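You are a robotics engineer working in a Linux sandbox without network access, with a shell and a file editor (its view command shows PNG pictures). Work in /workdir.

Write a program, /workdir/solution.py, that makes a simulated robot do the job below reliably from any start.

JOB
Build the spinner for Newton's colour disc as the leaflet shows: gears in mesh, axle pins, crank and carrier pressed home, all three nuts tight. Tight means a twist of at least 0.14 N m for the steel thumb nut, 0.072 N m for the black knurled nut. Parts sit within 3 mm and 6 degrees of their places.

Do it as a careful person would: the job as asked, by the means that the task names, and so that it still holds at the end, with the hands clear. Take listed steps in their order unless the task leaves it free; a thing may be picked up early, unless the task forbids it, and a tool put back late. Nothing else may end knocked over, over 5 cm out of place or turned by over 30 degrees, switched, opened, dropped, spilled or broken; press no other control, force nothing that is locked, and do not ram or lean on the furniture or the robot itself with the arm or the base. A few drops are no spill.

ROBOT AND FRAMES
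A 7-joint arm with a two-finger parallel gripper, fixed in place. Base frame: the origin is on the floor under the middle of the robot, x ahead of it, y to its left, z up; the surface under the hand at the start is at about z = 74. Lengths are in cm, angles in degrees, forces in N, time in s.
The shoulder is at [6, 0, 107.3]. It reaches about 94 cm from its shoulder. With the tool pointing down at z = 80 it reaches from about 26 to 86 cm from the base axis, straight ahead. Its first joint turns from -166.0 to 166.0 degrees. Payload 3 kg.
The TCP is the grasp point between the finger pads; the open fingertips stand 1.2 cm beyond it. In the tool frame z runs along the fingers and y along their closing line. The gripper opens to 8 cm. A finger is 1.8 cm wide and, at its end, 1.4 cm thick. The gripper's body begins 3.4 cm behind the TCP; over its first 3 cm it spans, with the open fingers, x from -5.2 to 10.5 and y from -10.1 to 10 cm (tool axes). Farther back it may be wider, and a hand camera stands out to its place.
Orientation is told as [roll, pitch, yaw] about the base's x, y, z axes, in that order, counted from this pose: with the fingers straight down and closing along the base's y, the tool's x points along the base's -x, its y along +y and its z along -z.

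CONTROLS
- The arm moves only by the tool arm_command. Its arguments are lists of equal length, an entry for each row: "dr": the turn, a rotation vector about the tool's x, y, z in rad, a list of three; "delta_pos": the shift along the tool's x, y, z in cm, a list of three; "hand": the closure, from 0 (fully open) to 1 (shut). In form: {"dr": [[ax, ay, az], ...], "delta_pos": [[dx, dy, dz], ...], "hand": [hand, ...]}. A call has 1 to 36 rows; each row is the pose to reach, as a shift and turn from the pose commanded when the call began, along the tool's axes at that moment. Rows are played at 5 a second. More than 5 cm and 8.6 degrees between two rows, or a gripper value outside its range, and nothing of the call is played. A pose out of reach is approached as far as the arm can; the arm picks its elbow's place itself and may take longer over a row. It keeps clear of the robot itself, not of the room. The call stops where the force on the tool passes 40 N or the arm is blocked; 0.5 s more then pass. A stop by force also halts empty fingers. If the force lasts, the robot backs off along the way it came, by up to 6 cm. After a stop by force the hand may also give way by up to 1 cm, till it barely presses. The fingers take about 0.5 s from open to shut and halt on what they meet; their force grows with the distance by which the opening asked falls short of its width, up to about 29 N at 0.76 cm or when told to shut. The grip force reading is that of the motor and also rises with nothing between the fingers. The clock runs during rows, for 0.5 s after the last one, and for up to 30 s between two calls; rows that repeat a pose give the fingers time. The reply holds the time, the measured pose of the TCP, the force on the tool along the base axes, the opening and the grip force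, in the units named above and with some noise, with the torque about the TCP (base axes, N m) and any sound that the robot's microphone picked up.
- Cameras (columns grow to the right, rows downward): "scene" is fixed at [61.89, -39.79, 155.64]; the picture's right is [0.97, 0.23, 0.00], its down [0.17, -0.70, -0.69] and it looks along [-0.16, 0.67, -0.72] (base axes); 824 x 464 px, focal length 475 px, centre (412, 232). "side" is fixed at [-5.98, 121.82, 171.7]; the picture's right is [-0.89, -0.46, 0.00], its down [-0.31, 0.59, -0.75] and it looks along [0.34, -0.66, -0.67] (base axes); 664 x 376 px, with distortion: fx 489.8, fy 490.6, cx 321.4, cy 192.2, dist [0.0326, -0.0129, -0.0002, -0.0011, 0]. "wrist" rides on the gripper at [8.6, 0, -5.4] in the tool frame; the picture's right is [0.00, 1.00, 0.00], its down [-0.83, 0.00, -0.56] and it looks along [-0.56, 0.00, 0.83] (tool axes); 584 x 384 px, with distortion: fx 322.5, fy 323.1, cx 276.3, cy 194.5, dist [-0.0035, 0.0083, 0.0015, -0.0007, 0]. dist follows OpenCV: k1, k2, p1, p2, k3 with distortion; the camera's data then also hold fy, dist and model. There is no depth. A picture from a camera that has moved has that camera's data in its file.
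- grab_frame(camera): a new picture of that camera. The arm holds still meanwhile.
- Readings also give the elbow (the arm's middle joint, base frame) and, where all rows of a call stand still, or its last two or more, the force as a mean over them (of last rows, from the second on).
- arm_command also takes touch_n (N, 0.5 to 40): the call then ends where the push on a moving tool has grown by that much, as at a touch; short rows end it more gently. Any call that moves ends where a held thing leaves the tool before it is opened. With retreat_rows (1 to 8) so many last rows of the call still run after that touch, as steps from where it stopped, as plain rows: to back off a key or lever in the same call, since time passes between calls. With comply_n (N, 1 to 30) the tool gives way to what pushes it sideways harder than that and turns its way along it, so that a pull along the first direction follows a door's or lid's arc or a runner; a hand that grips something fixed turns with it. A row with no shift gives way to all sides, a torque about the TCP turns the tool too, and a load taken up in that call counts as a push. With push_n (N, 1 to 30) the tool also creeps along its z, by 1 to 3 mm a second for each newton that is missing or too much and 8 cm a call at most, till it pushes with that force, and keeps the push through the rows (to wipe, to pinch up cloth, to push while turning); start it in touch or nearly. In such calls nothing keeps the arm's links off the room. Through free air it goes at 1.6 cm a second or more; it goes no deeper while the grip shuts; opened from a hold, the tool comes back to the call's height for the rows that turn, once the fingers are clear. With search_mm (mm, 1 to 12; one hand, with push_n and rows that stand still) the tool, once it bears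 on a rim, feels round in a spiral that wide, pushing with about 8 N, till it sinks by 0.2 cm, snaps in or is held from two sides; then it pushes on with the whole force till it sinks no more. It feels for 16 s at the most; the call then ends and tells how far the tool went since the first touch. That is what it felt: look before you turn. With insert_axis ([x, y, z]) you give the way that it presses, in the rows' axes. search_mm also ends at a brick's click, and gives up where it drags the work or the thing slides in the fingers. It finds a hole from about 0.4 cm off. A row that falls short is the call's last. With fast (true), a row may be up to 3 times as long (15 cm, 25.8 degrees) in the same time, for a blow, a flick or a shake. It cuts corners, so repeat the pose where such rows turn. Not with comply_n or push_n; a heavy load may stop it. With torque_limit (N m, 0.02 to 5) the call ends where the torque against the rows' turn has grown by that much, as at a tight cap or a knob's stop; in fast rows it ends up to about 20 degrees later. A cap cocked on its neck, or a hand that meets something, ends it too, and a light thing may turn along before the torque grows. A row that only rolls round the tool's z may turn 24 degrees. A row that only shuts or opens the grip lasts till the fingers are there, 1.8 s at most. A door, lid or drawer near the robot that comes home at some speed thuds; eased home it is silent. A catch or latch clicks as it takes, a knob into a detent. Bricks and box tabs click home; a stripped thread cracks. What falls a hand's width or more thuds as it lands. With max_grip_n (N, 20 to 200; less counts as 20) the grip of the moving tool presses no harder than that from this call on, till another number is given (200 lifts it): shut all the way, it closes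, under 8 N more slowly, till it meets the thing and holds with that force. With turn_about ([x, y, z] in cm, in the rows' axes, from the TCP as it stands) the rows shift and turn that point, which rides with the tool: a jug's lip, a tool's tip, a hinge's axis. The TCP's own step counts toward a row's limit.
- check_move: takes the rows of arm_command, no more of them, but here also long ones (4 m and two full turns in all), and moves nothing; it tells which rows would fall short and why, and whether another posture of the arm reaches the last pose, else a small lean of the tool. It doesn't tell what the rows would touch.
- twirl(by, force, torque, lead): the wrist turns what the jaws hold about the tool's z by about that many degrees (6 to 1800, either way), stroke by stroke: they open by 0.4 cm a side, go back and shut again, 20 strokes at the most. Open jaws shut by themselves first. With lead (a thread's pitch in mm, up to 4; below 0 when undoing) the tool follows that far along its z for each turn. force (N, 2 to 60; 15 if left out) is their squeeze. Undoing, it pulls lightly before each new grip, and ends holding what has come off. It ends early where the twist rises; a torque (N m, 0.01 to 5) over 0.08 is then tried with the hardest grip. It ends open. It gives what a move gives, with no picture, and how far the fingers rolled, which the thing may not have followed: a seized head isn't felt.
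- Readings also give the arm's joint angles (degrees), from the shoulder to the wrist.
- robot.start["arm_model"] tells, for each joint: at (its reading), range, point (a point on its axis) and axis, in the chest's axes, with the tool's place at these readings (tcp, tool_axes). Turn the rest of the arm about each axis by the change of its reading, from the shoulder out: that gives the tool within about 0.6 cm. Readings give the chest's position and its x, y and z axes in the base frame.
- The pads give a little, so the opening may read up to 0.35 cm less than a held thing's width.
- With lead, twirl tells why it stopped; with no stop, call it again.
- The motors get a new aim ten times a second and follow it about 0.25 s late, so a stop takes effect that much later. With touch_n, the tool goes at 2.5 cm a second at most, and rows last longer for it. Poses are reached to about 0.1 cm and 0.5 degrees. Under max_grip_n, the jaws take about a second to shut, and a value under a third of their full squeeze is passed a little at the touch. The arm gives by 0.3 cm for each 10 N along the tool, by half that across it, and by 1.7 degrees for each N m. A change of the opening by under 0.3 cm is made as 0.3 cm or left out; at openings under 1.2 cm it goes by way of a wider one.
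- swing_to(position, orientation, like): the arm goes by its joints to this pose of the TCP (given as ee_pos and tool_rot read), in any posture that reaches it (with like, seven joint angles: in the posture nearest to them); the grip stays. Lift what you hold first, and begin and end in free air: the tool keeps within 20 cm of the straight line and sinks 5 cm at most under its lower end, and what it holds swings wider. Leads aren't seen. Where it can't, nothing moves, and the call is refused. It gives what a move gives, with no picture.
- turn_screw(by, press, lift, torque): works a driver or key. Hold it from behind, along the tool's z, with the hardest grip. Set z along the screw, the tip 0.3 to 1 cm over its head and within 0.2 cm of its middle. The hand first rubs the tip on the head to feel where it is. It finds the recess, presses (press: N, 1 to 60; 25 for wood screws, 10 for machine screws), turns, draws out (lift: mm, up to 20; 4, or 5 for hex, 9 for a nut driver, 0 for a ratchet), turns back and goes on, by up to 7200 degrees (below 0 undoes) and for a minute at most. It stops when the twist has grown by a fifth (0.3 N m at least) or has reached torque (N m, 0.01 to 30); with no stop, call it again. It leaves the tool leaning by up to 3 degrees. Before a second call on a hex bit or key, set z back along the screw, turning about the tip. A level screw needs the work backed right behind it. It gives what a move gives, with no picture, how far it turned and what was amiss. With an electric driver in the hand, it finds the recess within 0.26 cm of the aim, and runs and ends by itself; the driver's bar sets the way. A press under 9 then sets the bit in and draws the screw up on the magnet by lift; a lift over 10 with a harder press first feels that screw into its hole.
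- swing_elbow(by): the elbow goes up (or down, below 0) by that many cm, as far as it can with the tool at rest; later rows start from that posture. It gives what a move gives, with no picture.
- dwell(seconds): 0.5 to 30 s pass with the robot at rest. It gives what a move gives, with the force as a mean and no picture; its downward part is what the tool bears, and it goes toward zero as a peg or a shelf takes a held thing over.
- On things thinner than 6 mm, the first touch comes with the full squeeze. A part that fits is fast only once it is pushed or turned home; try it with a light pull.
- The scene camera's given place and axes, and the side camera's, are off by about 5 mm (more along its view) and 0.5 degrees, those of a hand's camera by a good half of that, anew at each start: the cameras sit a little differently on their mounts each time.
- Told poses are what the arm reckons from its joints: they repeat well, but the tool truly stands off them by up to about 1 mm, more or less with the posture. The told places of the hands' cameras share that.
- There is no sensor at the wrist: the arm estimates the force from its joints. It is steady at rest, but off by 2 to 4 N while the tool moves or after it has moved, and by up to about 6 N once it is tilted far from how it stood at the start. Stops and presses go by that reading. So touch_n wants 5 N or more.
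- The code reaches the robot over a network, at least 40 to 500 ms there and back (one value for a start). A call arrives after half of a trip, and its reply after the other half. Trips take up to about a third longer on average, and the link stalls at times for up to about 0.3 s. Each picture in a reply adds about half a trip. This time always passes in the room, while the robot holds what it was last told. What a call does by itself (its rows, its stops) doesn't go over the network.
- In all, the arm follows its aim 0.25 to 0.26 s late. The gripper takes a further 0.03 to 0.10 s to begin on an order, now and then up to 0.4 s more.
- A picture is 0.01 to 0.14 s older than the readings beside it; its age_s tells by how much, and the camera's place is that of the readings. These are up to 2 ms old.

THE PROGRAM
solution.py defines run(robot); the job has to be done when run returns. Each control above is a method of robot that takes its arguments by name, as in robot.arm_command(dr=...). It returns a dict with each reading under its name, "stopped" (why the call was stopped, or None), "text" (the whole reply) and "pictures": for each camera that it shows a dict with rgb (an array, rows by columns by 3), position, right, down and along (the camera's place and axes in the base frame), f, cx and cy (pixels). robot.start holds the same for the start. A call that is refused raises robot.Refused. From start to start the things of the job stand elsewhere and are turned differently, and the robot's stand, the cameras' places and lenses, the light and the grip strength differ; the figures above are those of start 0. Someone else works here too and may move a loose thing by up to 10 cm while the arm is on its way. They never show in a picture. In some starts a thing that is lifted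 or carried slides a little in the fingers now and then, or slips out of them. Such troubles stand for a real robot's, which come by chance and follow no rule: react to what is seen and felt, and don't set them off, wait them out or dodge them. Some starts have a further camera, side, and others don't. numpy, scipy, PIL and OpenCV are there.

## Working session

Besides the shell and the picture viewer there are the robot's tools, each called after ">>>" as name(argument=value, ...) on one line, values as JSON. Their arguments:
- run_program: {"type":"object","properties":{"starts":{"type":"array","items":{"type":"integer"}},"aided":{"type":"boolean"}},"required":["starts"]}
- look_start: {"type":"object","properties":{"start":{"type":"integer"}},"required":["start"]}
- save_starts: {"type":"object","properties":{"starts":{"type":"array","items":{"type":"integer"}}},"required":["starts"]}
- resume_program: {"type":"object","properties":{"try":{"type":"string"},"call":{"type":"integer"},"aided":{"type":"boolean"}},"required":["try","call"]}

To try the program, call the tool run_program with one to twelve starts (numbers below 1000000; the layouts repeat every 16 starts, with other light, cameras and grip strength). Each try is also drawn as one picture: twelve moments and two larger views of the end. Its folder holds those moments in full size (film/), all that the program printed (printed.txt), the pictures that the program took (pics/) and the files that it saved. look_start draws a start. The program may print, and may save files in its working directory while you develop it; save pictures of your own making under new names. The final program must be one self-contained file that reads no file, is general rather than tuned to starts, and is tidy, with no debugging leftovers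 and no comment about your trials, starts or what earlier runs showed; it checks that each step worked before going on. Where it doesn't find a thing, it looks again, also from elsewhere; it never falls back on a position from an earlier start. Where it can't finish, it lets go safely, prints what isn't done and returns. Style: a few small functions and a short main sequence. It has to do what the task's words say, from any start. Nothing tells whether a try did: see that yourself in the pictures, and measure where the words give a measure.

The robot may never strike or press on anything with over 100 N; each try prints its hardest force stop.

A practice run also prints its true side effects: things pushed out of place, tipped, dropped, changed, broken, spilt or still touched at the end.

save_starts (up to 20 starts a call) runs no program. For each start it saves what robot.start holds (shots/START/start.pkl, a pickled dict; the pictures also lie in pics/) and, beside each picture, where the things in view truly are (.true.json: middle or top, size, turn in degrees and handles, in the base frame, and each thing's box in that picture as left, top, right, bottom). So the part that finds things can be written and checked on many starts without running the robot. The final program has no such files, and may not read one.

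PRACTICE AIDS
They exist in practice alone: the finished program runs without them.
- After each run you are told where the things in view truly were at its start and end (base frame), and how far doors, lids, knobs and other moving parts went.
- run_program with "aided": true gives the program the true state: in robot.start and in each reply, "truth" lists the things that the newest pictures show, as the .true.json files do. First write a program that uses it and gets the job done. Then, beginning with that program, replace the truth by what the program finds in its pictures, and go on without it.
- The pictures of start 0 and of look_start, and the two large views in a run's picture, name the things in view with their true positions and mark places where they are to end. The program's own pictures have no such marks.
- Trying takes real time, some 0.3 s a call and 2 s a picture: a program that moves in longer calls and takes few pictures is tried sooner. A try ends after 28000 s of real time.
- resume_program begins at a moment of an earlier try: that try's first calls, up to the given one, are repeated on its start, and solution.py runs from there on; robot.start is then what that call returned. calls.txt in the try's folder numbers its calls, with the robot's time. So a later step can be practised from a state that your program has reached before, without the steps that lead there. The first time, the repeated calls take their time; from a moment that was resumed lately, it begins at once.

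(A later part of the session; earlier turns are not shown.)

```bash
cd /workdir && cat src/b_vision.py
```

```text
# ---------------------------------------------------------------- seeing

def balanced(image):
    """The picture without its colour cast, which is taken from its greyer half."""
    rgb = image[::4, ::4].reshape(-1, 3)
    rgb = rgb[(rgb.min(1) > 45) & (rgb.max(1) < 250)]
    if len(rgb) < 100:
        return image
    ratios = rgb / rgb.mean(1, keepdims=True)
    greys = ratios[np.ptp(ratios, axis=1) < 0.25]
    return image / np.median(greys, axis=0) if len(greys) > 100 else image


class View:
    """A picture with its camera; mount is the camera's offset (shift, turn) from its told place."""

    def __init__(self, picture, mount=np.zeros(6)):
        self.image = balanced(picture["rgb"].astype(np.float32))
        self.lens = np.array([[picture["f"], 0, picture["cx"]], [0, picture.get("fy", picture["f"]), picture["cy"]], [0, 0, 1]])
        self.dist = np.array(picture.get("dist", np.zeros(5)), float)
        self.told_axes = Rotation.from_matrix(np.array([picture[k] for k in ("right", "down", "along")]).T).as_matrix()
        self.told_origin = np.array(picture["position"], float)
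        self.clear = np.ones(self.image.shape[:2], np.uint8)
        self.set_mount(mount)

    def behind(self, bodies):
        """The same view, without what these convex bodies hide."""
        view = copy.copy(self)
        view.clear = self.clear.copy()
        for points in bodies:
            hull = cv2.convexHull(self.pixels(points).astype(np.int32))
            cv2.fillConvexPoly(view.clear, hull, 0)
            cv2.polylines(view.clear, [hull], True, 0, 7)
        return view

    def set_mount(self, mount):
        self.axes = self.told_axes @ Rotation.from_rotvec(mount[3:6]).as_matrix()
        self.origin = self.told_origin + self.told_axes @ mount[:3]

    def pixels(self, points):
        q = (np.asarray(points, float) - self.origin) @ self.axes
        x, y = (np.clip(q[..., k] / np.maximum(q[..., 2], 1e-3), -2, 2) for k in (0, 1))
        k1, k2, p1, p2 = self.dist[:4]
        r = np.minimum(x * x + y * y, 2)
        gain = 1 + k1 * r + k2 * r * r
        x, y = x * gain + 2 * p1 * x * y + p2 * (r + 2 * x * x), y * gain + p1 * (r + 2 * y * y) + 2 * p2 * x * y
        return np.stack([x, y], -1) * np.diag(self.lens)[:2] + self.lens[:2, 2]

    def sees(self, pixels, margin=1.0):
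        size = np.array(self.image.shape[1::-1])
        column, row = np.moveaxis(np.clip(pixels, 0, size - 1).astype(int), -1, 0)
        return np.all((pixels > margin) & (pixels < size - 1 - margin), axis=-1) & (self.clear[row, column] > 0)

    def outline(self, face, place, z):
        return face.seen_from(turned(self.origin - [*place[:2], z], -place[2]))

    def share(self, outline, place, z):
        """How much of an outline is in sight."""
        return self.sees(self.pixels(at(place, outline[:, :3], z))).mean()

    def colours(self, pixels):
        return cv2.remap(self.image, pixels.astype(np.float32), None, cv2.INTER_LINEAR, borderMode=cv2.BORDER_REPLICATE)

    def from_above(self, centre, z, half, step):
        """The level plane at height z round a centre, as a picture with columns along x and rows along y."""
        ticks = np.arange(-round(half / step), round(half / step) + 1) * step
        x, y = np.meshgrid(centre[0] + ticks, centre[1] + ticks)
        pixels = self.pixels(np.stack([x, y, z + 0 * x], -1))
        return self.colours(pixels), self.sees(pixels), ticks


def tints(rgb):
    """Brightness and two colour contrasts, with strong colours toned down."""
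    r, g, b = np.moveaxis(np.log(np.asarray(rgb, np.float32) + 12), -1, 0)
    return np.stack([0.25 * (r + g + b), np.tanh(4 * (r - g)), np.tanh(3 * (g - b))], -1)


def plate_sketch(plate, patches, step):
    """A plate with patches of colour (x, y, radius, colour) and a margin of table, as seen from above."""
    x, y = np.meshgrid(*[np.arange(-round((h + 2) / step), round((h + 2) / step) + 1) * step for h in plate.half])
    sketch = np.where(((abs(x) < plate.half[0]) & (abs(y) < plate.half[1]))[..., None], plate.colour, GREY)
    for px, py, radius, colour in patches:
        sketch[np.hypot(x - px, y - py) < radius] = colour
    return cv2.GaussianBlur(tints(sketch), (0, 0), 1.0)


def spot_plate(view, plate, patches, centre, half, yaws=range(0, 360, 5), step=0.6):
    """The rough place of a plate in a view, and how well it matches (0 to 1)."""
    top, seen, _ = view.from_above(centre, plate.z, half, step / 2)
    top[~seen] = np.median(view.image, axis=(0, 1))
    top = cv2.GaussianBlur(tints(top), (0, 0), 1.5)[::2, ::2]
    sketch, middle = plate_sketch(plate, patches, step), (len(top) - 1) / 2
    best = (np.r_[centre[:2], 0], 0.0)
    for yaw in yaws:
        level = cv2.warpAffine(top, cv2.getRotationMatrix2D((middle, middle), float(yaw), 1), top.shape[:2])
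        _, score, _, corner = cv2.minMaxLoc(cv2.matchTemplate(level, sketch, cv2.TM_CCOEFF_NORMED))
        if score > best[1]:
            offset = (corner + (np.array(sketch.shape[1::-1]) - 1) / 2 - middle) * step
            best = (np.r_[centre[:2] + turned(offset, yaw), yaw], score)
    return best


def stamp(points, weights, step):
    """Weighted points (x, y) as a filter kernel."""
    half = int(np.abs(points).max() / step) + 2
    kernel = np.zeros((2 * half + 1, 2 * half + 1), np.float32)
    cells = np.rint(points / step).astype(int) + half
    np.add.at(kernel, (cells[:, 1], cells[:, 0]), weights / len(points))
    return kernel


def edge_field(top, blur):
    """For each cell the doubled direction of its colour edge as a vector, of length 1 at a clear edge."""
    soft = cv2.GaussianBlur(np.log(top + 15), (0, 0), max(blur, 0.9))
    gx, gy = (cv2.Sobel(soft, cv2.CV_32F, *order) / 8 for order in ((1, 0), (0, 1)))
    power = (gx * gx + gy * gy).sum(-1) + 0.04 ** 2
    return (gy * gy - gx * gx).sum(-1) / power, -2 * (gx * gy).sum(-1) / power


def face_scores(view, face, z, centre, half, step, yaws, least_share):
    """For each turn, how well a face matches in each cell round a centre, when its part stands at height z.

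    What is hidden of the face does not count against it as long as some share of it is in sight."""
    level = z + face.z
    top, seen, _ = view.from_above(centre, level, half, step)
    seen = seen.astype(np.float32)
    field = [part * seen for part in edge_field(top, face.blur / step)]
    likeness = np.exp(-((tints(top) - tints(face.colour)) ** 2 * np.float32([1.2, 2.5, 2.5])).sum(-1)) * seen

    def flat(points, yaw):
        """Where points of the face appear in the level plane, from its centre."""
        rays = at((*centre[:2], yaw), points, z) - view.origin
        return (view.origin + rays * (level - view.origin[2]) / rays[:, 2:])[:, :2] - centre[:2]

    def mean(points, *terms):
        """For each cell, the mean over the points in sight round it of some pictures, each with its weights."""
        share, *sums = (cv2.filter2D(image, -1, stamp(points, weights, step)) for image, weights in ((seen, 1.0), *terms))
        return sum(sums) / np.maximum(share, least_share)

    def along(outline, yaw):
        """For each cell, how well edges run along an outline that is centred there."""
        points = flat(outline[:, :3], yaw)
        dx, dy = (flat(outline[:, :3] + 0.01 * outline[:, 3:], yaw) - points).T
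        return mean(points, *zip(field, (np.cos(2 * np.arctan2(dy, dx)), np.sin(2 * np.arctan2(dy, dx)))))

    def score(yaw):
        edges = along(view.outline(face, (*centre[:2], yaw), z), yaw) - (0 if face.gaps is None else np.maximum(along(face.gaps, yaw), 0))
        return edges * np.sqrt(np.clip(mean(flat(face.skin[:, :3], yaw), (likeness, 1.0)), 0, 1))
    return np.array([score(yaw) for yaw in yaws], np.float32)


def match_face(views, face, z, centre, reach, yaws):
    """The place within reach of a centre at which a face matches best in some views, and its score."""
    half = reach + np.abs(face.outline[:, :2]).max() + 2
    pixel = np.linalg.norm(views[0].origin - [*centre[:2], z + face.z]) / views[0].lens[0, 0]
    step = min(max(pixel, half / 170), 0.15)
    scores = sum(face_scores(view, face, z, centre, half, step, yaws, 0.75 if isinstance(face, Pose) else 0.4) for view in views) / len(views)
    ticks = (np.arange(scores.shape[1]) - scores.shape[1] // 2) * step
    scores[:, np.hypot(*np.meshgrid(ticks, ticks)) > reach] = -1
    turn, row, column = np.unravel_index(scores.argmax(), scores.shape)
    return np.array([centre[0] + ticks[column], centre[1] + ticks[row], yaws[turn]]), float(scores[turn, row, column])


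def nearest_edges(view, outline, place, z, window):
    """For each outline point: the strongest edge across it within a window of pixels, the normal, and if there is one."""
    points = at(place, outline[:, :3], z)
    pixels = view.pixels(points)
    along = view.pixels(points + 0.01 * turned(outline[:, 3:], place[2])) - pixels
    along /= np.linalg.norm(along, axis=1, keepdims=True) + 1e-12
    across = np.c_[along[:, 1], -along[:, 0]]
    offsets = np.arange(-window - 2, window + 2.01, 0.25)
    grid = pixels[:, None] + across[:, None] * offsets[None, :, None]
    profile = sum(view.colours(grid + k * along[:, None]) for k in (-0.7, 0, 0.7)) / 3
    slope = 4 * np.linalg.norm(ndimage.gaussian_filter1d(profile, 2.5, axis=1, order=1), axis=2)[:, 7:-7]
    peak, rows = slope[:, 1:-1].argmax(1) + 1, np.arange(len(points))
    before, here, after = (slope[rows, peak + k] for k in (-1, 0, 1))
    shift = offsets[7:-7][peak] + 0.25 * np.clip((before - after) / np.minimum(2 * (before - 2 * here + after), -1e-6), -1, 1)
    good = (here >= np.maximum(before, after)) & (here > 3) & view.sees(pixels, window + 2)
    return pixels + across * shift[:, None], across, good


def misfit(view, outline, place, z, edges):
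    pixels, across, good = edges
    return ((view.pixels(at(place, outline[:, :3], z)) - pixels) * across).sum(1)[good]


def fit_outline(view, outline, place, z, windows=(2, 1.5)):
    """A place refined on the edges of an outline, and the share of what is in sight of it that lies on edges."""
    place = np.array(place, float)
    for window in windows:
        edges, start = nearest_edges(view, outline, place, z, window), place
        place = least_squares(lambda p: np.r_[misfit(view, outline, p, z, edges), (p - start) * [1, 1, 0.2]],
                              start, loss="cauchy", f_scale=window / 4).x
    hits = np.sum(abs(misfit(view, outline, place, z, edges)) < 0.8)
    return place, float(hits / len(outline) / max(view.share(outline, place, z), 0.2))


def yaws_of(face, yaw, spread):
    """The turns to try for a face: those within a spread of the expected one that look different."""
    spread = min(spread, face.period / 2)
    return yaw + np.linspace(-spread, spread, 1 + 2 * int(spread / (3.5 if face.period == 30 else 1.5)))


def find_face(view, face, z, place, reach, spread=15):
    """The exact place of a face near an expected one, and its score."""
    found, score = match_face([view], face, z, place, reach, yaws_of(face, place[2], spread))
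    return fit_outline(view, view.outline(face, found, z), found, z)[0], score


def find_rise(view, face, z, place, rises, spread):
    """How much higher than expected a face stands over its place; with its exact place there, and its score."""
    tries = [(*match_face([view], face, z + rise, place, 0.16, yaws_of(face, place[2], spread)), rise) for rise in rises]
    found, score, rise = max(tries, key=lambda t: t[1] - 0.03 * abs(t[2]))
    found = fit_outline(view, view.outline(face, found, z + rise), found, z + rise)[0]
    sight = np.r_[found[:2], z + rise + face.z] - view.origin
    back = (found - place)[:2] @ sight[:2] / (sight[:2] @ sight[:2])
    return rise - back * sight[2], found - [*(back * sight[:2]), 0], score


def find_plate(view, plate, place, reach, turn):
    """The exact place of a plate within a reach and a turn of an expected one, and the share of its outline found."""
    if reach:
        place = match_face([view], plate.face, plate.z, place, reach, place[2] + np.arange(-turn, turn + 0.1, 0.5))[0]
    return fit_outline(view, plate.face.outline, place, plate.z, (3, 2, 1.5))


def fit_mount(views, place):
    """The hand camera's offset and the base's place that agree best with views of the bare base."""
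    outline, guess = BASE.face.outline, np.r_[np.zeros(6), place]
    edges = [nearest_edges(v, outline, find_plate(v, BASE, place, 1.5, 3)[0], BASE_Z, 1.5) for v in views]

    def errors(values, scale):
        for view in views:
            view.set_mount(values[:6])
        pixels = np.concatenate([misfit(v, outline, values[6:], BASE_Z, e) for v, e in zip(views, edges)])
        return np.r_[scale * np.arctan(pixels / scale), values[:3] / 0.5, values[3:6] / 0.005]
    for scale in (10, 1.5, 0.4):
        fit = least_squares(errors, guess, x_scale="jac", args=(scale,))
        guess = fit.x
    return guess[:6], guess[6:], float(np.median(abs(fit.fun)))
```

```bash
cd /workdir && cat src/c_arm.py src/z_debug.py
```

```text
# ---------------------------------------------------------------- moving

FINGERS_DOWN = np.diag([-1.0, 1.0, -1.0])
STIFFNESS = 25.0            # N for each cm that the arm gives upward
GIVE = 0.015                # and cm for each N that it gives sideways
REACH = 79.0                # from the shoulder, level, with the fingers down
WRIST_TURNS = (-100, 188)   # the hand's yaw against its bearing from the shoulder
LOOK_Z = TABLE_Z + 15.5     # the empty hand clears everything here
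CARRY_Z = TABLE_Z + 20.0    # and here a held part does


def tool_axes(yaw, lean=0.0):
    """The tool's axes; with a lean above 0 the fingers point towards the camera's side."""
    return Rotation.from_euler("xyz", [0, lean, yaw], degrees=True).as_matrix() @ FINGERS_DOWN


def heading(yaw):
    return turned([1.0, 0.0, 0.0], yaw)


def hand_boxes(opening):
    """One half of the hand as boxes in its own axes: finger, body, the block behind it, camera, bracket and wrist."""
    gap = opening / 2
    return np.array([[(-0.9, gap, -0.7), (0.9, gap + 1.4, FINGERTIP)], [(-1.1, gap, -3.5), (1.1, gap + 2.4, -0.7)],
                     [(-2.1, 0, -6), (2.1, 10.2, -3.4)], [(-3, 0, -12), (3, 10.4, -6)], [(-5.2, 0, -8.2), (0, 1.7, -4.7)],
                     [(7.2, 0, -8.5), (10.9, 1.5, -4.8)], [(0, 0, -10), (8, 0.7, -6.5)], [(-5, 0, -25), (5, 5, -12)]])


def clearance(points, tcp, axes, opening):
    """The least distance from points to the hand; below 0 if some are inside it."""
    boxes, local = hand_boxes(opening), (points - tcp) @ axes
    local[:, 1] = abs(local[:, 1])
    beyond = np.maximum(boxes[:, None, 0] - local, local - boxes[:, None, 1])
    return (np.linalg.norm(np.maximum(beyond, 0), axis=2) + np.minimum(beyond.max(2), 0)).min()


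class Arm:
    """The robot's arm, moved by absolute poses: a position, a yaw and a lean."""

    def __init__(self, robot):
        self.robot = robot
        self.shoulder = np.add(robot.start["chest position"], robot.start["arm_model"]["point"][0])
        self.hand = 0.0
        self.mount = np.zeros(6)
        self.heard = ""     # since the last grip
        self.read(robot.start)
        self.aim_here()

    def read(self, reply):
        self.reply = reply
        self.position = np.array(reply["ee_pos"], float)
        self.axes = Rotation.from_euler("xyz", reply["tool_rot"], degrees=True).as_matrix() @ FINGERS_DOWN
        self.force = np.array(reply["wrist_force"], float)
        self.opening = reply["opening"]
        self.heard += "".join(row for row in reply["text"].splitlines() if row.startswith("heard"))

    def aim_here(self):
        """Takes the measured pose as the commanded one."""
        self.aim, self.aim_axes = self.position.copy(), self.axes.copy()
        _, lean, yaw = self.reply["tool_rot"]
        self.yaw, self.lean = self.unwound(yaw, self.position), lean if abs(lean) > 3 else 0.0

    def distance(self, position):
        return np.hypot(position[0] - self.shoulder[0], position[1] - self.shoulder[1])

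    def bearing(self, position):
        return np.degrees(np.arctan2(position[1] - self.shoulder[1], position[0] - self.shoulder[0]))

    def unwound(self, yaw, position):
        """The same yaw, counted so that the wrist gets there without passing its stop."""
        middle = self.bearing(position) + np.mean(WRIST_TURNS)
        return middle + wrap(yaw - middle)

    def turns_to(self, yaw, position):
        return WRIST_TURNS[0] <= self.unwound(yaw, position) - self.bearing(position) <= WRIST_TURNS[1]

    def call(self, control, **arguments):
        try:
            self.read(control(**arguments))
        except self.robot.Refused as refusal:
            raise Mishap(f"a move was refused: {refusal}") from None

    def play(self, rows, **options):
        """Plays rows (x, y, z, yaw, lean); tells whether they ran to their end."""
        self.call(self.robot.arm_command,
                  dr=[Rotation.from_matrix(self.aim_axes.T @ tool_axes(*row[3:])).as_rotvec().tolist() for row in rows],
                  delta_pos=[((row[:3] - self.aim) @ self.aim_axes).tolist() for row in rows],
                  hand=[self.hand] * len(rows), **options)
        stopped, end = self.reply["stopped"], rows[-1]
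        if stopped and ("row's line" not in stopped or end[3] != self.yaw):
            self.aim_here()
            return False
        way = end[:3] - self.aim
        self.aim = self.aim + way * (((self.position - self.aim) @ way) / max(way @ way, 1e-9) if stopped else 1)
        self.aim_axes, (self.yaw, self.lean) = tool_axes(*end[3:]), end[3:]
        if "push_n" in options:
            self.aim[2] = self.position[2] - self.force[2] / STIFFNESS
        return not stopped

    def rows_to(self, start, position, yaw=None, lean=None, step=4.0):
        """Rows on the straight way from one pose to another, so many cm apart."""
        end = np.r_[position, start[3] if yaw is None else self.unwound(yaw, position), start[4] if lean is None else lean]
        count = int(max(np.linalg.norm(end[:3] - start[:3]) / step, np.linalg.norm(end[3:] - start[3:]) / 7.5)) + 1
        return [start + (end - start) * k / count for k in range(1, count + 1)]

    @property
    def pose(self):
        return np.r_[self.aim, self.yaw, self.lean]

    def follow(self, rows, **options):
        """Plays any number of rows, in calls that turn by less than half a turn."""
        while rows:
            count = len(list(itertools.takewhile(lambda row: abs(row[3] - self.yaw) < 170, rows[:36])))
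            if not self.play(rows[:count], **options):
                return False
            rows = rows[count:]
        return True

    def move(self, position, yaw=None, lean=None, step=4.0, **options):
        """Goes straight to a pose; tells whether it got there without a stop."""
        return self.follow(self.rows_to(self.pose, position, yaw, lean, step), **options)

    def travel(self, rows):
        """Follows rows through free air."""
        if self.distance(rows[-1]) > REACH + 1.2:
            raise Mishap("the place is out of reach")
        if not self.follow(rows):
            raise Mishap("the arm was stopped on its way: " + self.reply["stopped"])
        self.settle(0.25)

    def hop(self, position, yaw=None, lean=None):
        """Goes to a pose, crossing at the greater of the two heights unless both are clear of everything."""
        height = min(max(self.aim[2], position[2]), CARRY_Z)
        rows = self.rows_to(self.pose, np.r_[self.aim[:2], max(self.aim[2], height)], step=3)
        rows += self.rows_to(rows[-1], np.r_[position[:2], max(position[2], height)], yaw, lean)
        self.travel(rows + self.rows_to(rows[-1], position, step=3))

    def settle(self, tolerance=0.035):
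        """Corrects what friction and earlier contacts leave between the commanded and the measured pose."""
        wanted, axes = self.pose, tool_axes(self.yaw, self.lean)
        for _ in range(4):
            miss = (wanted[:3] - self.position) * [1, 1, 0.5]
            if np.linalg.norm(miss) < tolerance and Rotation.from_matrix(axes @ self.axes.T).magnitude() < 0.004 + tolerance / 30:
                break
            self.aim, self.aim_axes = self.position.copy(), self.axes.copy()
            turn = Rotation.from_matrix(axes @ self.axes.T).magnitude()
            if np.linalg.norm(wanted[:3] - self.aim) > 4 or turn > 0.13:
                self.aim_here()
                raise Mishap("the arm did not reach its pose")
            self.play([wanted])

    def push(self, force, rows, **options):
        """Presses straight down with a force through some rows."""
        return self.follow(rows, push_n=force, insert_axis=(-UP @ self.aim_axes).tolist(), **options)

    def roll(self, angle, step=22, **options):
        """Rolls the upright hand on the spot; tells whether it got round without a stop."""
        calls = int(abs(angle) / 160) + 1
        count = int(abs(angle) / calls / step) + 1
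        turns = np.outer(np.arange(1, count + 1), [0, 0, 0, angle / calls / count, 0])
        return all(self.play(self.pose + turns, **options) for _ in range(calls))

    def twirl(self, **options):
        """Lets the wrist screw on what the fingers hold; gives why it stopped."""
        self.call(self.robot.twirl, **options)
        self.aim_here()
        self.open_to(self.opening)
        return self.reply["stopped"] or ""

    def ease(self):
        """Takes the push off what the hand bears on."""
        if self.force[2] > 5:
            self.move(self.aim + UP * self.force[2] / STIFFNESS, step=0.5)
            self.aim[2] = self.position[2]

    def open_to(self, width):
        """Sets the opening for the next move."""
        self.hand = float(np.clip(1 - width / 8, 0, 1))

    def grip(self, width):
        self.open_to(width)
        self.play([self.pose])
        self.heard = ""

    def holds(self, width):
        return self.hand == 1 and abs(self.opening - width + 0.1) < 0.33

    def look(self):
        """A picture of the hand camera, without what the fingers hide."""
        view = View(self.robot.grab_frame(camera="wrist")["pictures"]["wrist"], self.mount)
        corners = [np.array(list(itertools.product(*finger.T))) for finger in hand_boxes(self.opening)[:2]]
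        return view.behind([self.position + (points * [1, side, 1]) @ self.axes.T for points in corners for side in (-1, 1)])


np.set_printoptions(precision=2, suppress=True, linewidth=200)
import pickle as _pk, base64 as _b64
_LOG = open("log.txt", "w")
_N = [0]
def LOG(*a):
    print(*[round(x, 2) if isinstance(x, float) else x for x in a], file=_LOG, flush=True)
def SAID(arm):
    skip = ('time_s','ee_pos','tool_rot','wrist_force','wrist_torque','opening','finger_force','joint angles','elbow',"joints allow a turn about the tool's z of",'chest position','chest axes','mean force','mean torque')
    t = " | ".join(l for l in arm.reply["text"].split("\n") if l.split(":")[0] not in skip)
    for a, b in (("the force on the tool changed by as much as was asked; the commanded pose now lies on the row's line, as far along as the tool got", "touch"), ("; the commanded pose is now the measured one", " [meas]"), ("the tool went since the first touch", "went"), ("stopped in row", "stop")):
        t = t.replace(a, b)
    return f"#{_N[0]} t={arm.reply['time_s']} {t}"
def TRUTH(bench, part):
    names = {"spacer": "orange spacer", "blue gear": "blue double gear", "yellow gear": "yellow double gear", "bridge": "bridge bar", "bush": "flanged bush", "thumb nut": "steel thumb nut", "crank": "red crank"}
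    things = bench.arm.reply.get("truth") or getattr(bench.robot, "last_truth", None) or []
    things = things.get("things", []) if isinstance(things, dict) else things
    return " TRUE " + " ".join(f"{t['centre']} tilt {t['tilt']}" for t in things if names.get(part.name, part.name) in t["name"]) if things else ""
Hold.__repr__ = lambda s: f"hold({s.offset},{s.below:.2f},{s.turn:.1f})"
class _Counted:
    def __init__(s, r): s._r = r; s.start = r.start; s.Refused = r.Refused; s.last_truth = None
    def __getattr__(s, k):
        f = getattr(s._r, k)
        def call(**kw):
            _N[0] += 1
            out = f(**kw)
            if k == "grab_frame": s.last_truth = out.get("truth")
            return out
        return call
def _enc(x):
    if isinstance(x, Part): return ("P", PARTS.index(x)) if x in PARTS else ("N", x.name)
    if isinstance(x, Plate): return ("L", PLATES.index(x))
    if isinstance(x, dict): return {_enc(k): _enc(v) for k, v in x.items()}
    if isinstance(x, list): return [_enc(v) for v in x]
    if isinstance(x, Hold): return ("H", _enc(dict(x.__dict__)))
    return x
def _dec(x):
    if isinstance(x, tuple) and len(x) == 2 and isinstance(x[0], str) and x[0] == "P": return PARTS[x[1]]
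    if isinstance(x, tuple) and len(x) == 2 and isinstance(x[0], str) and x[0] == "H": return Hold(**_dec(x[1]))
    if isinstance(x, tuple) and len(x) == 2 and isinstance(x[0], str) and x[0] == "L": return PLATES[x[1]]
    if isinstance(x, dict): return {_dec(k): _dec(v) for k, v in x.items()}
    if isinstance(x, list): return [_dec(v) for v in x]
    return x
def MARK(bench, name):
    st = dict(n=_N[0], bench={k: _enc(v) for k, v in bench.__dict__.items() if k not in ("robot", "arm", "views")},
              arm={k: v for k, v in bench.arm.__dict__.items() if k not in ("robot", "reply")})
    _pk.dump(st, open(f"state_{_N[0]:04d}.pkl", "wb"))
    LOG(f"== {name} #{_N[0]} t={bench.arm.reply['time_s']}")
def RESTORE(robot, blob):
    st = _pk.loads(_b64.b64decode(blob))
    _N[0] = st["n"]
    bench = Bench.__new__(Bench); arm = Arm.__new__(Arm)
    bench.robot = arm.robot = _Counted(robot); bench.arm = arm
    bench.__dict__.update({k: _dec(v) for k, v in st["bench"].items()}); arm.__dict__.update(st["arm"])
    arm.reply = robot.start
    return bench
_run, _fit = run, fit
def fit(bench, part):
    MARK(bench, part.name)
    return _fit(bench, part)
def run(robot):
    try:
        _run(_Counted(robot))
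    except Exception:
        import traceback; LOG(traceback.format_exc()[-1500:]); print("CRASH")
```

```bash
cd /workdir && sed -n 1,470p src/d_job.py
```

```text
# ---------------------------------------------------------------- knowing where things are

NEAR_SIDE = 70.0            # a low hand within this distance from the shoulder stays clear of the leaflet
TRACE = 0.2                 # the score under which a face is not where it is expected
FAINT = 0.26                # from which it may be anywhere else
FOUND = 0.36                # from which it counts as seen where it is expected
SPOTTED = 0.42              # and where it is not
TRACKED = 0.45              # the share of a plate's outline from which it counts as seen


@dataclass
class Hold:
    """How a part sits in the fingers: ahead of the TCP and to its left, below it, and turned against the hand."""
    part: Part
    offset: np.ndarray
    below: float
    turn: float

    @property
    def frame(self):
        """The part's axes and origin in the tool's axes."""
        return tool_axes(-self.turn).T, np.r_[-self.offset[0], self.offset[1], self.below]


@dataclass
class Find:
    """A part as it is seen resting on a floor."""
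    pose: Pose
    floor: float
    place: np.ndarray
    score: float

    def point(self, point):
        """Where a point of the part is."""
        return at(self.place, self.pose.laid(point), self.floor)


class Bench:
    """What is known of the bench: the places of the plates and where each part is."""

    def __init__(self, robot):
        self.robot, self.arm = robot, Arm(robot)
        self.places = {}    # of the plates
        self.slid = {}      # how far the robot has slid each plate
        self.fitted = {}    # the parts on the base, and how far each stands over its seat
        self.strays = {}    # place and height of the parts that stand elsewhere than at home
        self.lost = {}      # where the parts that have to be searched for were last had
        self.hold = None
        self.tried = []     # the places at which the hand has gone for a lost part
        self.failed = []    # the poses of the hand in which the present step has gone wrong
        self.doubts = []
        self.aside = 0.0    # how far to the left of the TCP the fingers meet
        self.mesh = 0.0     # the turn at which the next gear meshes

    def spot(self, plate, x, y):
        return np.r_[at(self.places[plate], [x, y, 0])[:2], self.places[plate][2]]

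    def home_of(self, part):
        return self.spot(part.board, *part.home), BOARD_Z

    def seat_of(self, part):
        return self.spot(BASE, part.seat[0], 0), BASE_Z + part.seat[1]

    def where(self, part):
        if self.hold and part is self.hold.part:
            return held_at(self.arm, self.hold)
        return self.seat_of(part) if part in self.fitted else self.strays.get(part) or self.home_of(part)

    def at_home(self, part):
        return part not in [*self.fitted, *self.strays, *self.lost, self.hold and self.hold.part]

    def lose(self, part, position):
        self.fitted.pop(part, None)
        self.strays.pop(part, None)
        self.lost[part], self.hold = np.r_[position[:2], 0], None

    def floor_at(self, place):
        return max([TABLE_Z] + [plate.z for plate in PLATES if not plate.gap(self.places[plate], place[:2])])

    def is_level(self, find):
        return abs(find.floor - self.floor_at(find.point(find.pose.part.body).mean(0))) < 0.3

    def bodies(self, without=None):
        """The studs and the parts, as points on their cylinders."""
        known = [part for part in PARTS if part is not without and part not in self.lost]
        return solids(STUDS, self.places[BASE], BASE_Z) + [body for part in known for body in solids(part.bulk, *self.where(part))]

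    def pegs(self, without=None):
        """The pegs that parts have left bare."""
        bare = [part for part in PARTS if part is not without and part.bottom >= 0 and not self.at_home(part)]
        return [peg for part in bare
                for peg in solids([(x, 1.2 if part in MATES else 0.4, 0, 1.7) for x, *_ in part.bulk], *self.home_of(part))]

    def obstacles(self, without=None):
        return np.vstack(self.bodies(without) + self.pegs())

    def patches(self, plate):
        """What a plate looks like from above, with the parts that are on it."""
        patches = list(plate.patches)
        for part in PARTS:
            if part in self.fitted and plate is BASE or self.at_home(part) and plate is part.board:
                x, y = (part.seat[0], 0) if plate is BASE else part.home
                patches += [(x + dx, y, radius, MOTLEY if radius > 4 else part.face.colour) for dx, radius, _, _ in part.bulk]
        return patches

    def rooms(self, poses, opening, without):
        """How much room the hand has in each of these poses (TCP, yaw, lean), apart from the floor under its fingers."""
        obstacles, rooms = self.obstacles(without), []
        tops = np.vstack([at(self.places[plate], plate.top, plate.z) for plate in PLATES])
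        for tcp, yaw, lean in poses:
            floors = np.vstack([tops, GEAR_BOARD.top + [*tcp[:2], TABLE_Z]])
            under = (np.linalg.norm((floors - tcp)[:, :2], axis=1) < 4) & (floors[:, 2] < tcp[2] - FINGERTIP + 0.05)
            points = np.vstack([obstacles, floors[~under]])
            points = np.vstack([points[np.linalg.norm(points - tcp, axis=1) < 20], tcp - 50 * UP])
            rooms.append(clearance(points, tcp, tool_axes(yaw, lean), opening))
        return np.array(rooms)

    def best_pose(self, poses, opening, without=None, costs=0.0):
        """Of these poses, one with room for the hand, little turning and about the first lean, and not one that has failed."""
        arm, rooms = self.arm, self.rooms(poses, opening, without)
        merits = 40 * np.minimum(rooms, 0.5) + 4 * np.minimum(rooms, 1.3) - costs
        for k, (tcp, yaw, lean) in enumerate(poses):
            turn = arm.unwound(yaw, tcp) - arm.bearing(tcp) - np.mean(WRIST_TURNS)
            failures = sum(np.linalg.norm((pose[:3] - tcp)[:2]) < 1 and abs(wrap(pose[3] - yaw, 180)) < 10 for pose in self.failed)
            merits[k] -= abs(turn) / 100 + abs(lean - poses[0][2]) / 4 + 12 * failures if arm.turns_to(yaw, tcp) else np.inf
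        if merits.max() == -np.inf:
            raise Mishap("the wrist does not turn that far")
        return poses[merits.argmax()]

    def best_yaw(self, tcp, yaws, opening, without=None):
        return self.best_pose([(tcp, yaw, 0) for yaw in yaws], opening, without)[1]

    def free_spots(self, part):
        """The spots (x, y, z) on the plates with the most room for setting a part down."""
        obstacles, rooms, spots = self.obstacles(part)[:, :2], [], []
        for plate, x, y in itertools.product(PLATES, range(-9, 10, 3), range(-10, 11, 2)):
            spots.append(np.r_[self.spot(plate, x, y)[:2], plate.z])
            room = min(np.linalg.norm(obstacles - spots[-1][:2], axis=1).min(), *(np.add(plate.half, 1) - np.abs([x, y])), 7)
            rooms.append(room - max(abs(self.arm.distance(spots[-1]) - NEAR_SIDE + 6) - 5, 0) / 2)
        return [spots[k] for k in np.argsort(rooms)[::-1][:8] if rooms[k] > max(rooms) - 1]


def look_at(arm, place, z=LOOK_Z, yaw=None, reach=REACH):
    """A picture with the hand over a place, or as near to it as the arm reaches."""
    bearing = arm.bearing(place)
    spot = arm.shoulder[:2] + np.clip(arm.distance(place), 36, reach) * heading(bearing)[:2]
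    arm.hop(np.r_[spot, z], bearing if yaw is None else yaw, 0)
    return arm.look()


def overview(arm, bearing, distance=64):
    """A picture from high up of the table round a spot."""
    return look_at(arm, arm.shoulder + min(distance - 22, 60) * heading(bearing), TABLE_Z + 36)


def survey(bench):
    """Finds the base and both boards, looking round from the bearing at which the fixed camera shows the base."""
    arm, best = bench.arm, {plate: (None, 0.0, None) for plate in PLATES}
    scene = View(bench.robot.start["pictures"]["scene"])
    first = arm.bearing(spot_plate(scene, BASE, BASE.patches, arm.shoulder, 110)[0])
    for turn in (30, 0, -30, -60, 60, 90, -90):
        view = overview(arm, np.clip(first + turn, -150, 150))
        for plate in PLATES:
            place, score = spot_plate(view, plate, bench.patches(plate), arm.shoulder + 65 * heading(arm.yaw), 45)
            if score > best[plate][1]:
                best[plate] = (place, score, view)
        apart = min(np.linalg.norm((best[a][0] - best[b][0])[:2]) for a, b in itertools.combinations(PLATES, 2))
        if turn < 0 and apart > 15 and min(score for _, score, _ in best.values()) > 0.55:
            break
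    else:
        raise Trouble("the base and the two boards were not all found")
    bench.places = {plate: find_plate(view, plate, place, 2, 5)[0] for plate, (place, _, view) in best.items()}
    LOG("survey", turn, *[f"{bench.places[n]} {s:.2f}" for n, (p, s, _) in best.items()])


def calibrate(bench):
    """Learns how the hand camera sits on its mount from turning and shifting it over the base."""
    arm = bench.arm
    for _ in range(3):
        place = bench.places[BASE]
        bearing = arm.bearing(place)
        views = [look_at(arm, place + aside * heading(bearing + 90), LOOK_Z + rise, bearing + turn)
                 for turn, aside, rise in ((-70, 0, 8), (-70, -5, 0), (20, 6, 0), (20, -6, 0), (110, 5, 0), (170, 0, 0), (110, 0, 8))]
        mount, place, error = fit_mount(views, find_plate(views[0], BASE, place, 3, 6)[0])
        shares = [find_plate(view, BASE, place, 0, 0)[1] for view in views]
        LOG("mount", mount[:3], np.degrees(mount[3:]), place, error, np.array(shares))
        if error < 0.3 and min(shares) > TRACKED:
            arm.mount, bench.places[BASE] = mount, place
            return
        seek_plate(bench, BASE)
    raise Trouble("the hand camera could not be calibrated on the base")


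def track(bench, plate, view):
    """Brings a plate's place up to date from a view; tells whether it is still about there."""
    view = view.behind(bench.bodies())
    place, share = find_plate(view, plate, bench.places[plate], 0, 0)
    if share < 0.85:
        place, share = max((place, share), find_plate(view, plate, bench.places[plate], 2, 3), key=lambda fit: fit[1])
    in_sight = view.share(plate.face.outline, place, plate.z)
    LOG("   ", plate.name, place - bench.places[plate], f"{share:.2f} of {in_sight:.2f}")
    if share > TRACKED and in_sight > 0.1:
        bench.places[plate] = place
    return bench.places[plate] is place


def open_view(bench, plate, view):
    """This view, or one from farther aside if too much of a plate is hidden in it."""
    arm, part = bench.arm, bench.hold.part
    view, bodies = view.behind(solids(part.bulk, *bench.where(part))), bench.bodies(part)

    def merit(shift):
        share = view.behind([body - shift for body in bodies]).share(plate.face.outline, bench.places[plate] - shift, plate.z)
        return min(share, 0.3) - np.linalg.norm(shift) / 80
    shifts = [np.zeros(3)] + [far * heading(angle) for far in (5, 9) for angle in range(0, 360, 45)]
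    shift = max((shift for shift in shifts if arm.distance(arm.aim + shift) < REACH + 1), key=merit)
    if not shift.any():
        return view
    arm.hop(arm.aim + shift)
    return arm.look()


def seek_plate(bench, plate):
    """Finds a plate that has been moved; a held part that is in the way of that is set down."""
    arm, old = bench.arm, bench.places[plate]
    for turn in (0, 15, -15):
        view, fits = overview(arm, arm.bearing(old) + turn, arm.distance(old)), []
        for guess in (old, spot_plate(view, plate, bench.patches(plate), old, 34, old[2] + np.arange(-44, 45, 4))[0]):
            bench.places[plate] = guess
            fits.append(find_plate(view.behind(bench.bodies()), plate, guess, 3, 5))
        bench.places[plate], share = max(fits, key=lambda fit: fit[1])
        LOG("  SEEK", plate.name, bench.places[plate], bench.places[plate] - old, [round(f[1], 2) for f in fits])
        if share > TRACKED + 0.1:
            return
    bench.places[plate] = old
    if not bench.hold:
        raise Trouble(f"the {plate.name} was not found again")
    set_down(bench, bench.hold.part, *bench.hold.frame, [0])
    seek_plate(bench, plate)
    raise Mishap(f"the {plate.name} had been moved")


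# ---------------------------------------------------------------- gripping and setting down

def take(arm, tcp, yaw, width, slack=1.2, approach=4):
    """Comes down round a thing of a known width and grips it."""
    arm.open_to(width + slack)
    arm.hop(tcp + approach * UP, yaw, 0)
    if not arm.move(tcp, step=0.5, touch_n=10):
        LOG("  BUMP", arm.position - tcp, arm.force, SAID(arm))
        raise Mishap("the hand met something on its way down")
    arm.settle(0.06)
    arm.grip(0)
    if not arm.holds(width):
        LOG("  MISS", arm.opening, SAID(arm))
        raise Mishap("the fingers missed their hold")


def scoop(arm, tcp, yaw, lean, width):
    """Grips a thing whose place is only roughly known, with the fingers just clear of what they touch on the way down."""
    arm.open_to(width + 2)
    arm.hop(np.r_[tcp[:2], LOOK_Z], yaw, lean)
    if not (arm.move(tcp + 1.5 * UP, step=0.5, touch_n=9) and arm.move(tcp, step=0.25, touch_n=6)):
        arm.move(np.r_[tcp[:2], arm.position[2] + 0.1])
    arm.settle(0.06)
    if arm.position[2] < tcp[2] + 1.4:
        arm.grip(0)
    LOG("  scoop", arm.position - tcp, arm.opening, f"of {width:.1f} yaw {wrap(yaw - arm.bearing(tcp)):.0f} lean {lean}", SAID(arm))
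    if arm.hand < 1 or arm.opening < 0.25:
        raise Mishap("the fingers missed their hold")


def carry(bench, part, body, goal, yaw, lean=0.0):
    """Carries a part, given by points in the tool's axes, slowly and no higher than it takes to clear what is on the way."""
    arm, points = bench.arm, bench.obstacles(part)
    rows = np.array([arm.pose, *arm.rows_to(arm.pose, np.r_[goal[:2], arm.aim[2]], yaw, lean, step=2.5)])
    for row in rows:
        axes = tool_axes(*row[3:])
        held = body @ axes.T
        under = KDTree(row[:2] + held[:, :2]).query(points[:, :2])[0] < 3
        row[2] = points[under, 2].max(initial=BASE_Z) + 2.2 - min(held[:, 2].min(), -FINGERTIP)
        while clearance(points, row[:3], axes, arm.opening) < 1.5:
            row[2] += 1
    rows[[0, -1], 2] = np.maximum(rows[[0, -1], 2], [arm.aim[2], goal[2]])
    count = np.arange(len(rows))
    rows[:, 2] = (rows[:, 2] - 3 * abs(count[:, None] - count)).max(1)
    LOG("  carry", len(rows), np.round(rows[:, 2]).astype(int))
    arm.travel(arm.rows_to(arm.pose, rows[0, :3], step=2) + list(rows[1:]) + arm.rows_to(rows[-1], goal, step=2))


def release(arm, width):
    """Opens the fingers and draws them up."""
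    arm.ease()
    arm.grip(width)
    arm.move(arm.aim + 4 * UP, step=1.5)
    arm.open_to(8)
    arm.hop(np.r_[arm.aim[:2], max(LOOK_Z, arm.aim[2] + 5)])


def lower(arm, goal):
    """Lowers the hand until it bears on something; gives how far it then is above the goal."""
    arm.move(np.r_[arm.aim[:2], goal[2] - 0.5], step=0.25, touch_n=7)
    LOG("  lower", arm.position - goal, arm.force, SAID(arm))
    return arm.position[2] - goal[2]


def feel_round(arm, width=3):
    """Feels for an opening under the held part, in a spiral so many mm wide; tells whether it found one."""
    arm.push(12, [arm.pose] * 4, search_mm=width)
    LOG("  search", arm.force, SAID(arm))
    return "sank" in (arm.reply["stopped"] or "")


def enter(arm, goal, travel, width=3):
    """Lowers a held part until it has entered its seat; gives how far the hand then is above the goal."""
    for wider in (0, 2):
        gap = lower(arm, goal)
        if gap < travel - 0.4:
            return gap
        if feel_round(arm, width + wider):
            return lower(arm, goal)
        arm.move(goal + (gap + 0.4) * UP, step=0.3)
        arm.settle()
    raise Mishap("the part does not enter")


def set_down(bench, part, axes, origin, leans):
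    """Sets down a part that has these axes and this origin in the tool's: at home if it needs that to stand, else on a free spot."""
    arm, (home, z) = bench.arm, bench.home_of(part)
    body, upright, sides = part.body @ axes.T + origin, tool_axes(0, leans[0]) @ axes, np.arange(-60, 61, 15)
    keyed, in_line = part in (CRANK, BRIDGE), home[2] - np.degrees(np.arctan2(upright[1, 0], upright[0, 0]))
    yaws = in_line + np.arange(0, 360, part.face.period) if keyed else arm.bearing(home) + sides
    homing = (part.bottom < 0 or keyed and not leans[0]) and upright[2, 2] > 0.995 and any(arm.turns_to(yaw, home) for yaw in yaws)
    if homing:
        poses = [(np.r_[home[:2], z] - tool_axes(yaw, leans[0]) @ origin, yaw, leans[0]) for yaw in yaws]
    else:
        poses = [(spot + max(1.6, -min(body @ tool_axes(0, lean)[2])) * UP, arm.bearing(spot) + side, lean)
                 for lean in leans for spot in bench.free_spots(part) for side in sides]
    goal, yaw, lean = bench.best_pose(poses, arm.opening + 1.2, part)
    carry(bench, part, body, goal + 4 * UP, yaw, lean)
    LOG("  set down", homing, goal, f"yaw {wrap(yaw - arm.bearing(goal)):.0f} lean {lean} of {leans[0]}", arm.opening)
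    if arm.move(goal + 2.1 * UP, step=0.5, touch_n=8):
        arm.settle()
    bench.lose(part, goal + tool_axes(yaw, lean) @ origin)
    enter(arm, goal, 1.4, 5) if homing else lower(arm, goal)
    release(arm, arm.opening + 1.6)
    if homing:
        del bench.lost[part]


# ---------------------------------------------------------------- getting back a part that has fallen or been moved

def best_find(bench, views, poses, floors, centre, reach, yaws=None):
    """The pose and floor that match best; a part rests on the table or a plate rather than on something else."""
    finds = [Find(pose, floor, *match_face(views, pose, floor, centre, reach,
                                           np.arange(0, pose.period or 1, 7.5) if yaws is None else yaws))
             for pose in poses for floor in floors]
    return max(finds, key=lambda find: find.score + 0.05 * bench.is_level(find))


def examine(bench, part, lead):
    """Looks at a spot from three sides; gives the pose of a part that agrees best with all three."""
    arm, known, finds = bench.arm, bench.bodies(part) + bench.pegs(part), []
    views = [look_at(arm, lead, LOOK_Z + 2, arm.bearing(lead) + turn, NEAR_SIDE + 2).behind(known) for turn in (-75, 45, 165)]
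    floors = TABLE_Z + np.array([0, 0.45, 0.9, 1.35, 1.8, 2.2, 2.7, 3.15, 3.6, 4.05])
    for pose in part.poses:
        place = best_find(bench, views, [pose], floors[[0, 3, 5, 7]], lead, 4).place
        finds.append(best_find(bench, views, [pose], floors, place, 1, yaws_of(pose, place[2], 4.5)))
    best = max(finds, key=lambda find: find.score + 0.05 * bench.is_level(find))
    LOG("    examine", best.place, *[f"| {f.pose.tip}: +{f.floor - TABLE_Z:.2f} {f.score:.2f}" for f in finds], TRUTH(bench, part))
    return best


def leads(bench, part, turn, least, seen):
    """Places round the one where a part was last had at which something looks like it, but for those seen already."""
    arm, last = bench.arm, bench.lost[part]
    for spot in [last] + [last + 17 * heading(arm.bearing(last) + angle) for angle in (180, 120, -120, 60, -60, 0)]:
        yaw = arm.bearing(spot) + turn
        view = look_at(arm, spot - 4 * heading(yaw), CARRY_Z, yaw, NEAR_SIDE + 2).behind(bench.bodies(part) + bench.pegs(part))
        for _ in range(2):
            lead = best_find(bench, [view.behind(seen)], part.poses, (TABLE_Z, BOARD_Z + 0.25), spot, 14)
            LOG("  SEARCH", part.name, spot[:2], lead.pose.tip, lead.floor, lead.place, lead.score)
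            if lead.score < least or arm.distance(lead.place) > REACH + 2:
                break
            seen.append(lead.point(part.body))
            yield lead.place


def search(bench, part):
    """Finds a lost part: the first clear match, or the best one after looking all round twice."""
    clear, finds, seen = SPOTTED - 0.11 * (part in (DISC_SPINDLE, *MATES, BRIDGE)), [], []

    def promise(find):
        return find.score - 0.04 * sum(np.linalg.norm((place - find.place)[:2]) < 2 for place in bench.tried)
    for turn, least in ((0, clear - 0.03), (90, FAINT)):
        for lead in leads(bench, part, turn, least, seen):
            finds.append(examine(bench, part, lead))
            if promise(finds[-1]) > clear:
                return finds[-1]
        seat = bench.seat_of(part)[0]
        if not turn and np.linalg.norm((bench.lost[part] - seat)[:2]) < 3:
            look_at(bench.arm, seat)
            rise, score = inspect(bench, part, 3, seat[2])
            if score > FOUND:
                del bench.lost[part]
                bench.fitted[part] = rise
                raise Mishap(f"the {part.name} has dropped onto its seat")
    finds = [find for find in finds if find.score > FAINT]
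    if not finds:
        raise Trouble(f"the {part.name} was not found")
    return max(finds, key=promise)


def leaned_grip(find):
    """The TCP's place, the yaw and the lean for taking a fallen part near its top."""
    tcp = find.point(find.pose.grips[-1])
    return np.r_[tcp[:2], max(tcp[2], find.floor + 1.62)], find.place[2], min(find.pose.tip, 45)


def find_again(bench, part):
    find = examine(bench, part, bench.lost[part])
    if find.score < FAINT:
        raise Mishap(f"the {part.name} is not where it was laid")
    return find


def lift_as_it_lies(bench, find):
    """Grips a part wherever there is room; taken askew, it turns into line as the fingers shut. Gives how it lies then."""
    pose, part = find.pose, find.pose.part
    askew = np.array([0, 15, -15, 30, -30]) if pose.period == 360 else np.zeros(1)
    turns = np.add.outer(np.arange(0, 360, 180 if pose.period > 30 else 15), askew).ravel()
    points = [np.r_[x, y, max(z, find.floor + FINGERTIP + 0.1)] for x, y, z in find.point(pose.grips)]
    grips = list(itertools.product(points, find.place[2] + turns, (0, 20, -20)))
    costs = [abs(wrap(yaw - find.place[2], 180)) / 4 * (pose.period > 30) for _, yaw, _ in grips]
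    tcp, yaw, lean = bench.best_pose(grips, pose.width + 2, part, np.array(costs))
    scoop(bench.arm, tcp - 0.5 * UP * (pose.tip > 0 and tcp[2] < find.floor + 1.5), yaw, lean, pose.width)
    turn = wrap(yaw - find.place[2], 180) if pose.period == 360 else 0
    place = np.r_[tcp[:2] + turned(find.place[:2] - tcp[:2], turn), find.place[2] + turn if pose.period == 360 else yaw]
    return Find(pose, find.floor, place, find.score)


def lay_out(bench, find):
    """Moves a part as it lies to a free spot, turned so that the leaning hand can come at it; the bridge goes on its blocks."""
    arm, pose, part = bench.arm, find.pose, find.pose.part
    find = lift_as_it_lies(bench, find)
    body, offset = (find.point(part.body) - arm.position) @ arm.axes, arm.position - [*find.place[:2], find.floor]
    middle = pose.laid(part.body).mean(0) * [1, 1, 0]
    if part is BRIDGE:
        options = [Find(pose, BOARD_Z + part.bottom, bench.home_of(part)[0] + [0, 0, flip], 0) for flip in (0, 180)]
    else:
        options = [Find(pose, spot[2], np.r_[(spot - turned(middle, along))[:2], along], 0)
                   for spot in bench.free_spots(part) for along in arm.bearing(spot) + np.arange(100, 181, 20)]
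    grips = [leaned_grip(option) for option in options]
    best = bench.best_pose(grips, pose.width + 2, part)
    laid = next(option for option, grip in zip(options, grips) if grip is best)
    turn = laid.place[2] - find.place[2]
    goal = turned(offset, turn) + [*laid.place[:2], laid.floor]
    carry(bench, part, body, goal + 3 * UP, arm.yaw + turn, arm.lean)
    LOG("  lay", goal, wrap(laid.place[2] - arm.bearing(goal)), arm.opening)
    bench.lose(part, laid.place)
    lower(arm, goal - 1.5 * UP)
    if part in (BRIDGE, DISC):
        press(arm, 8)
    release(arm, arm.opening + 1.6)


def stand_up(bench, find):
    """Takes a fallen part with the hand leaning, leans the hand over the other way and sets the part down."""
```

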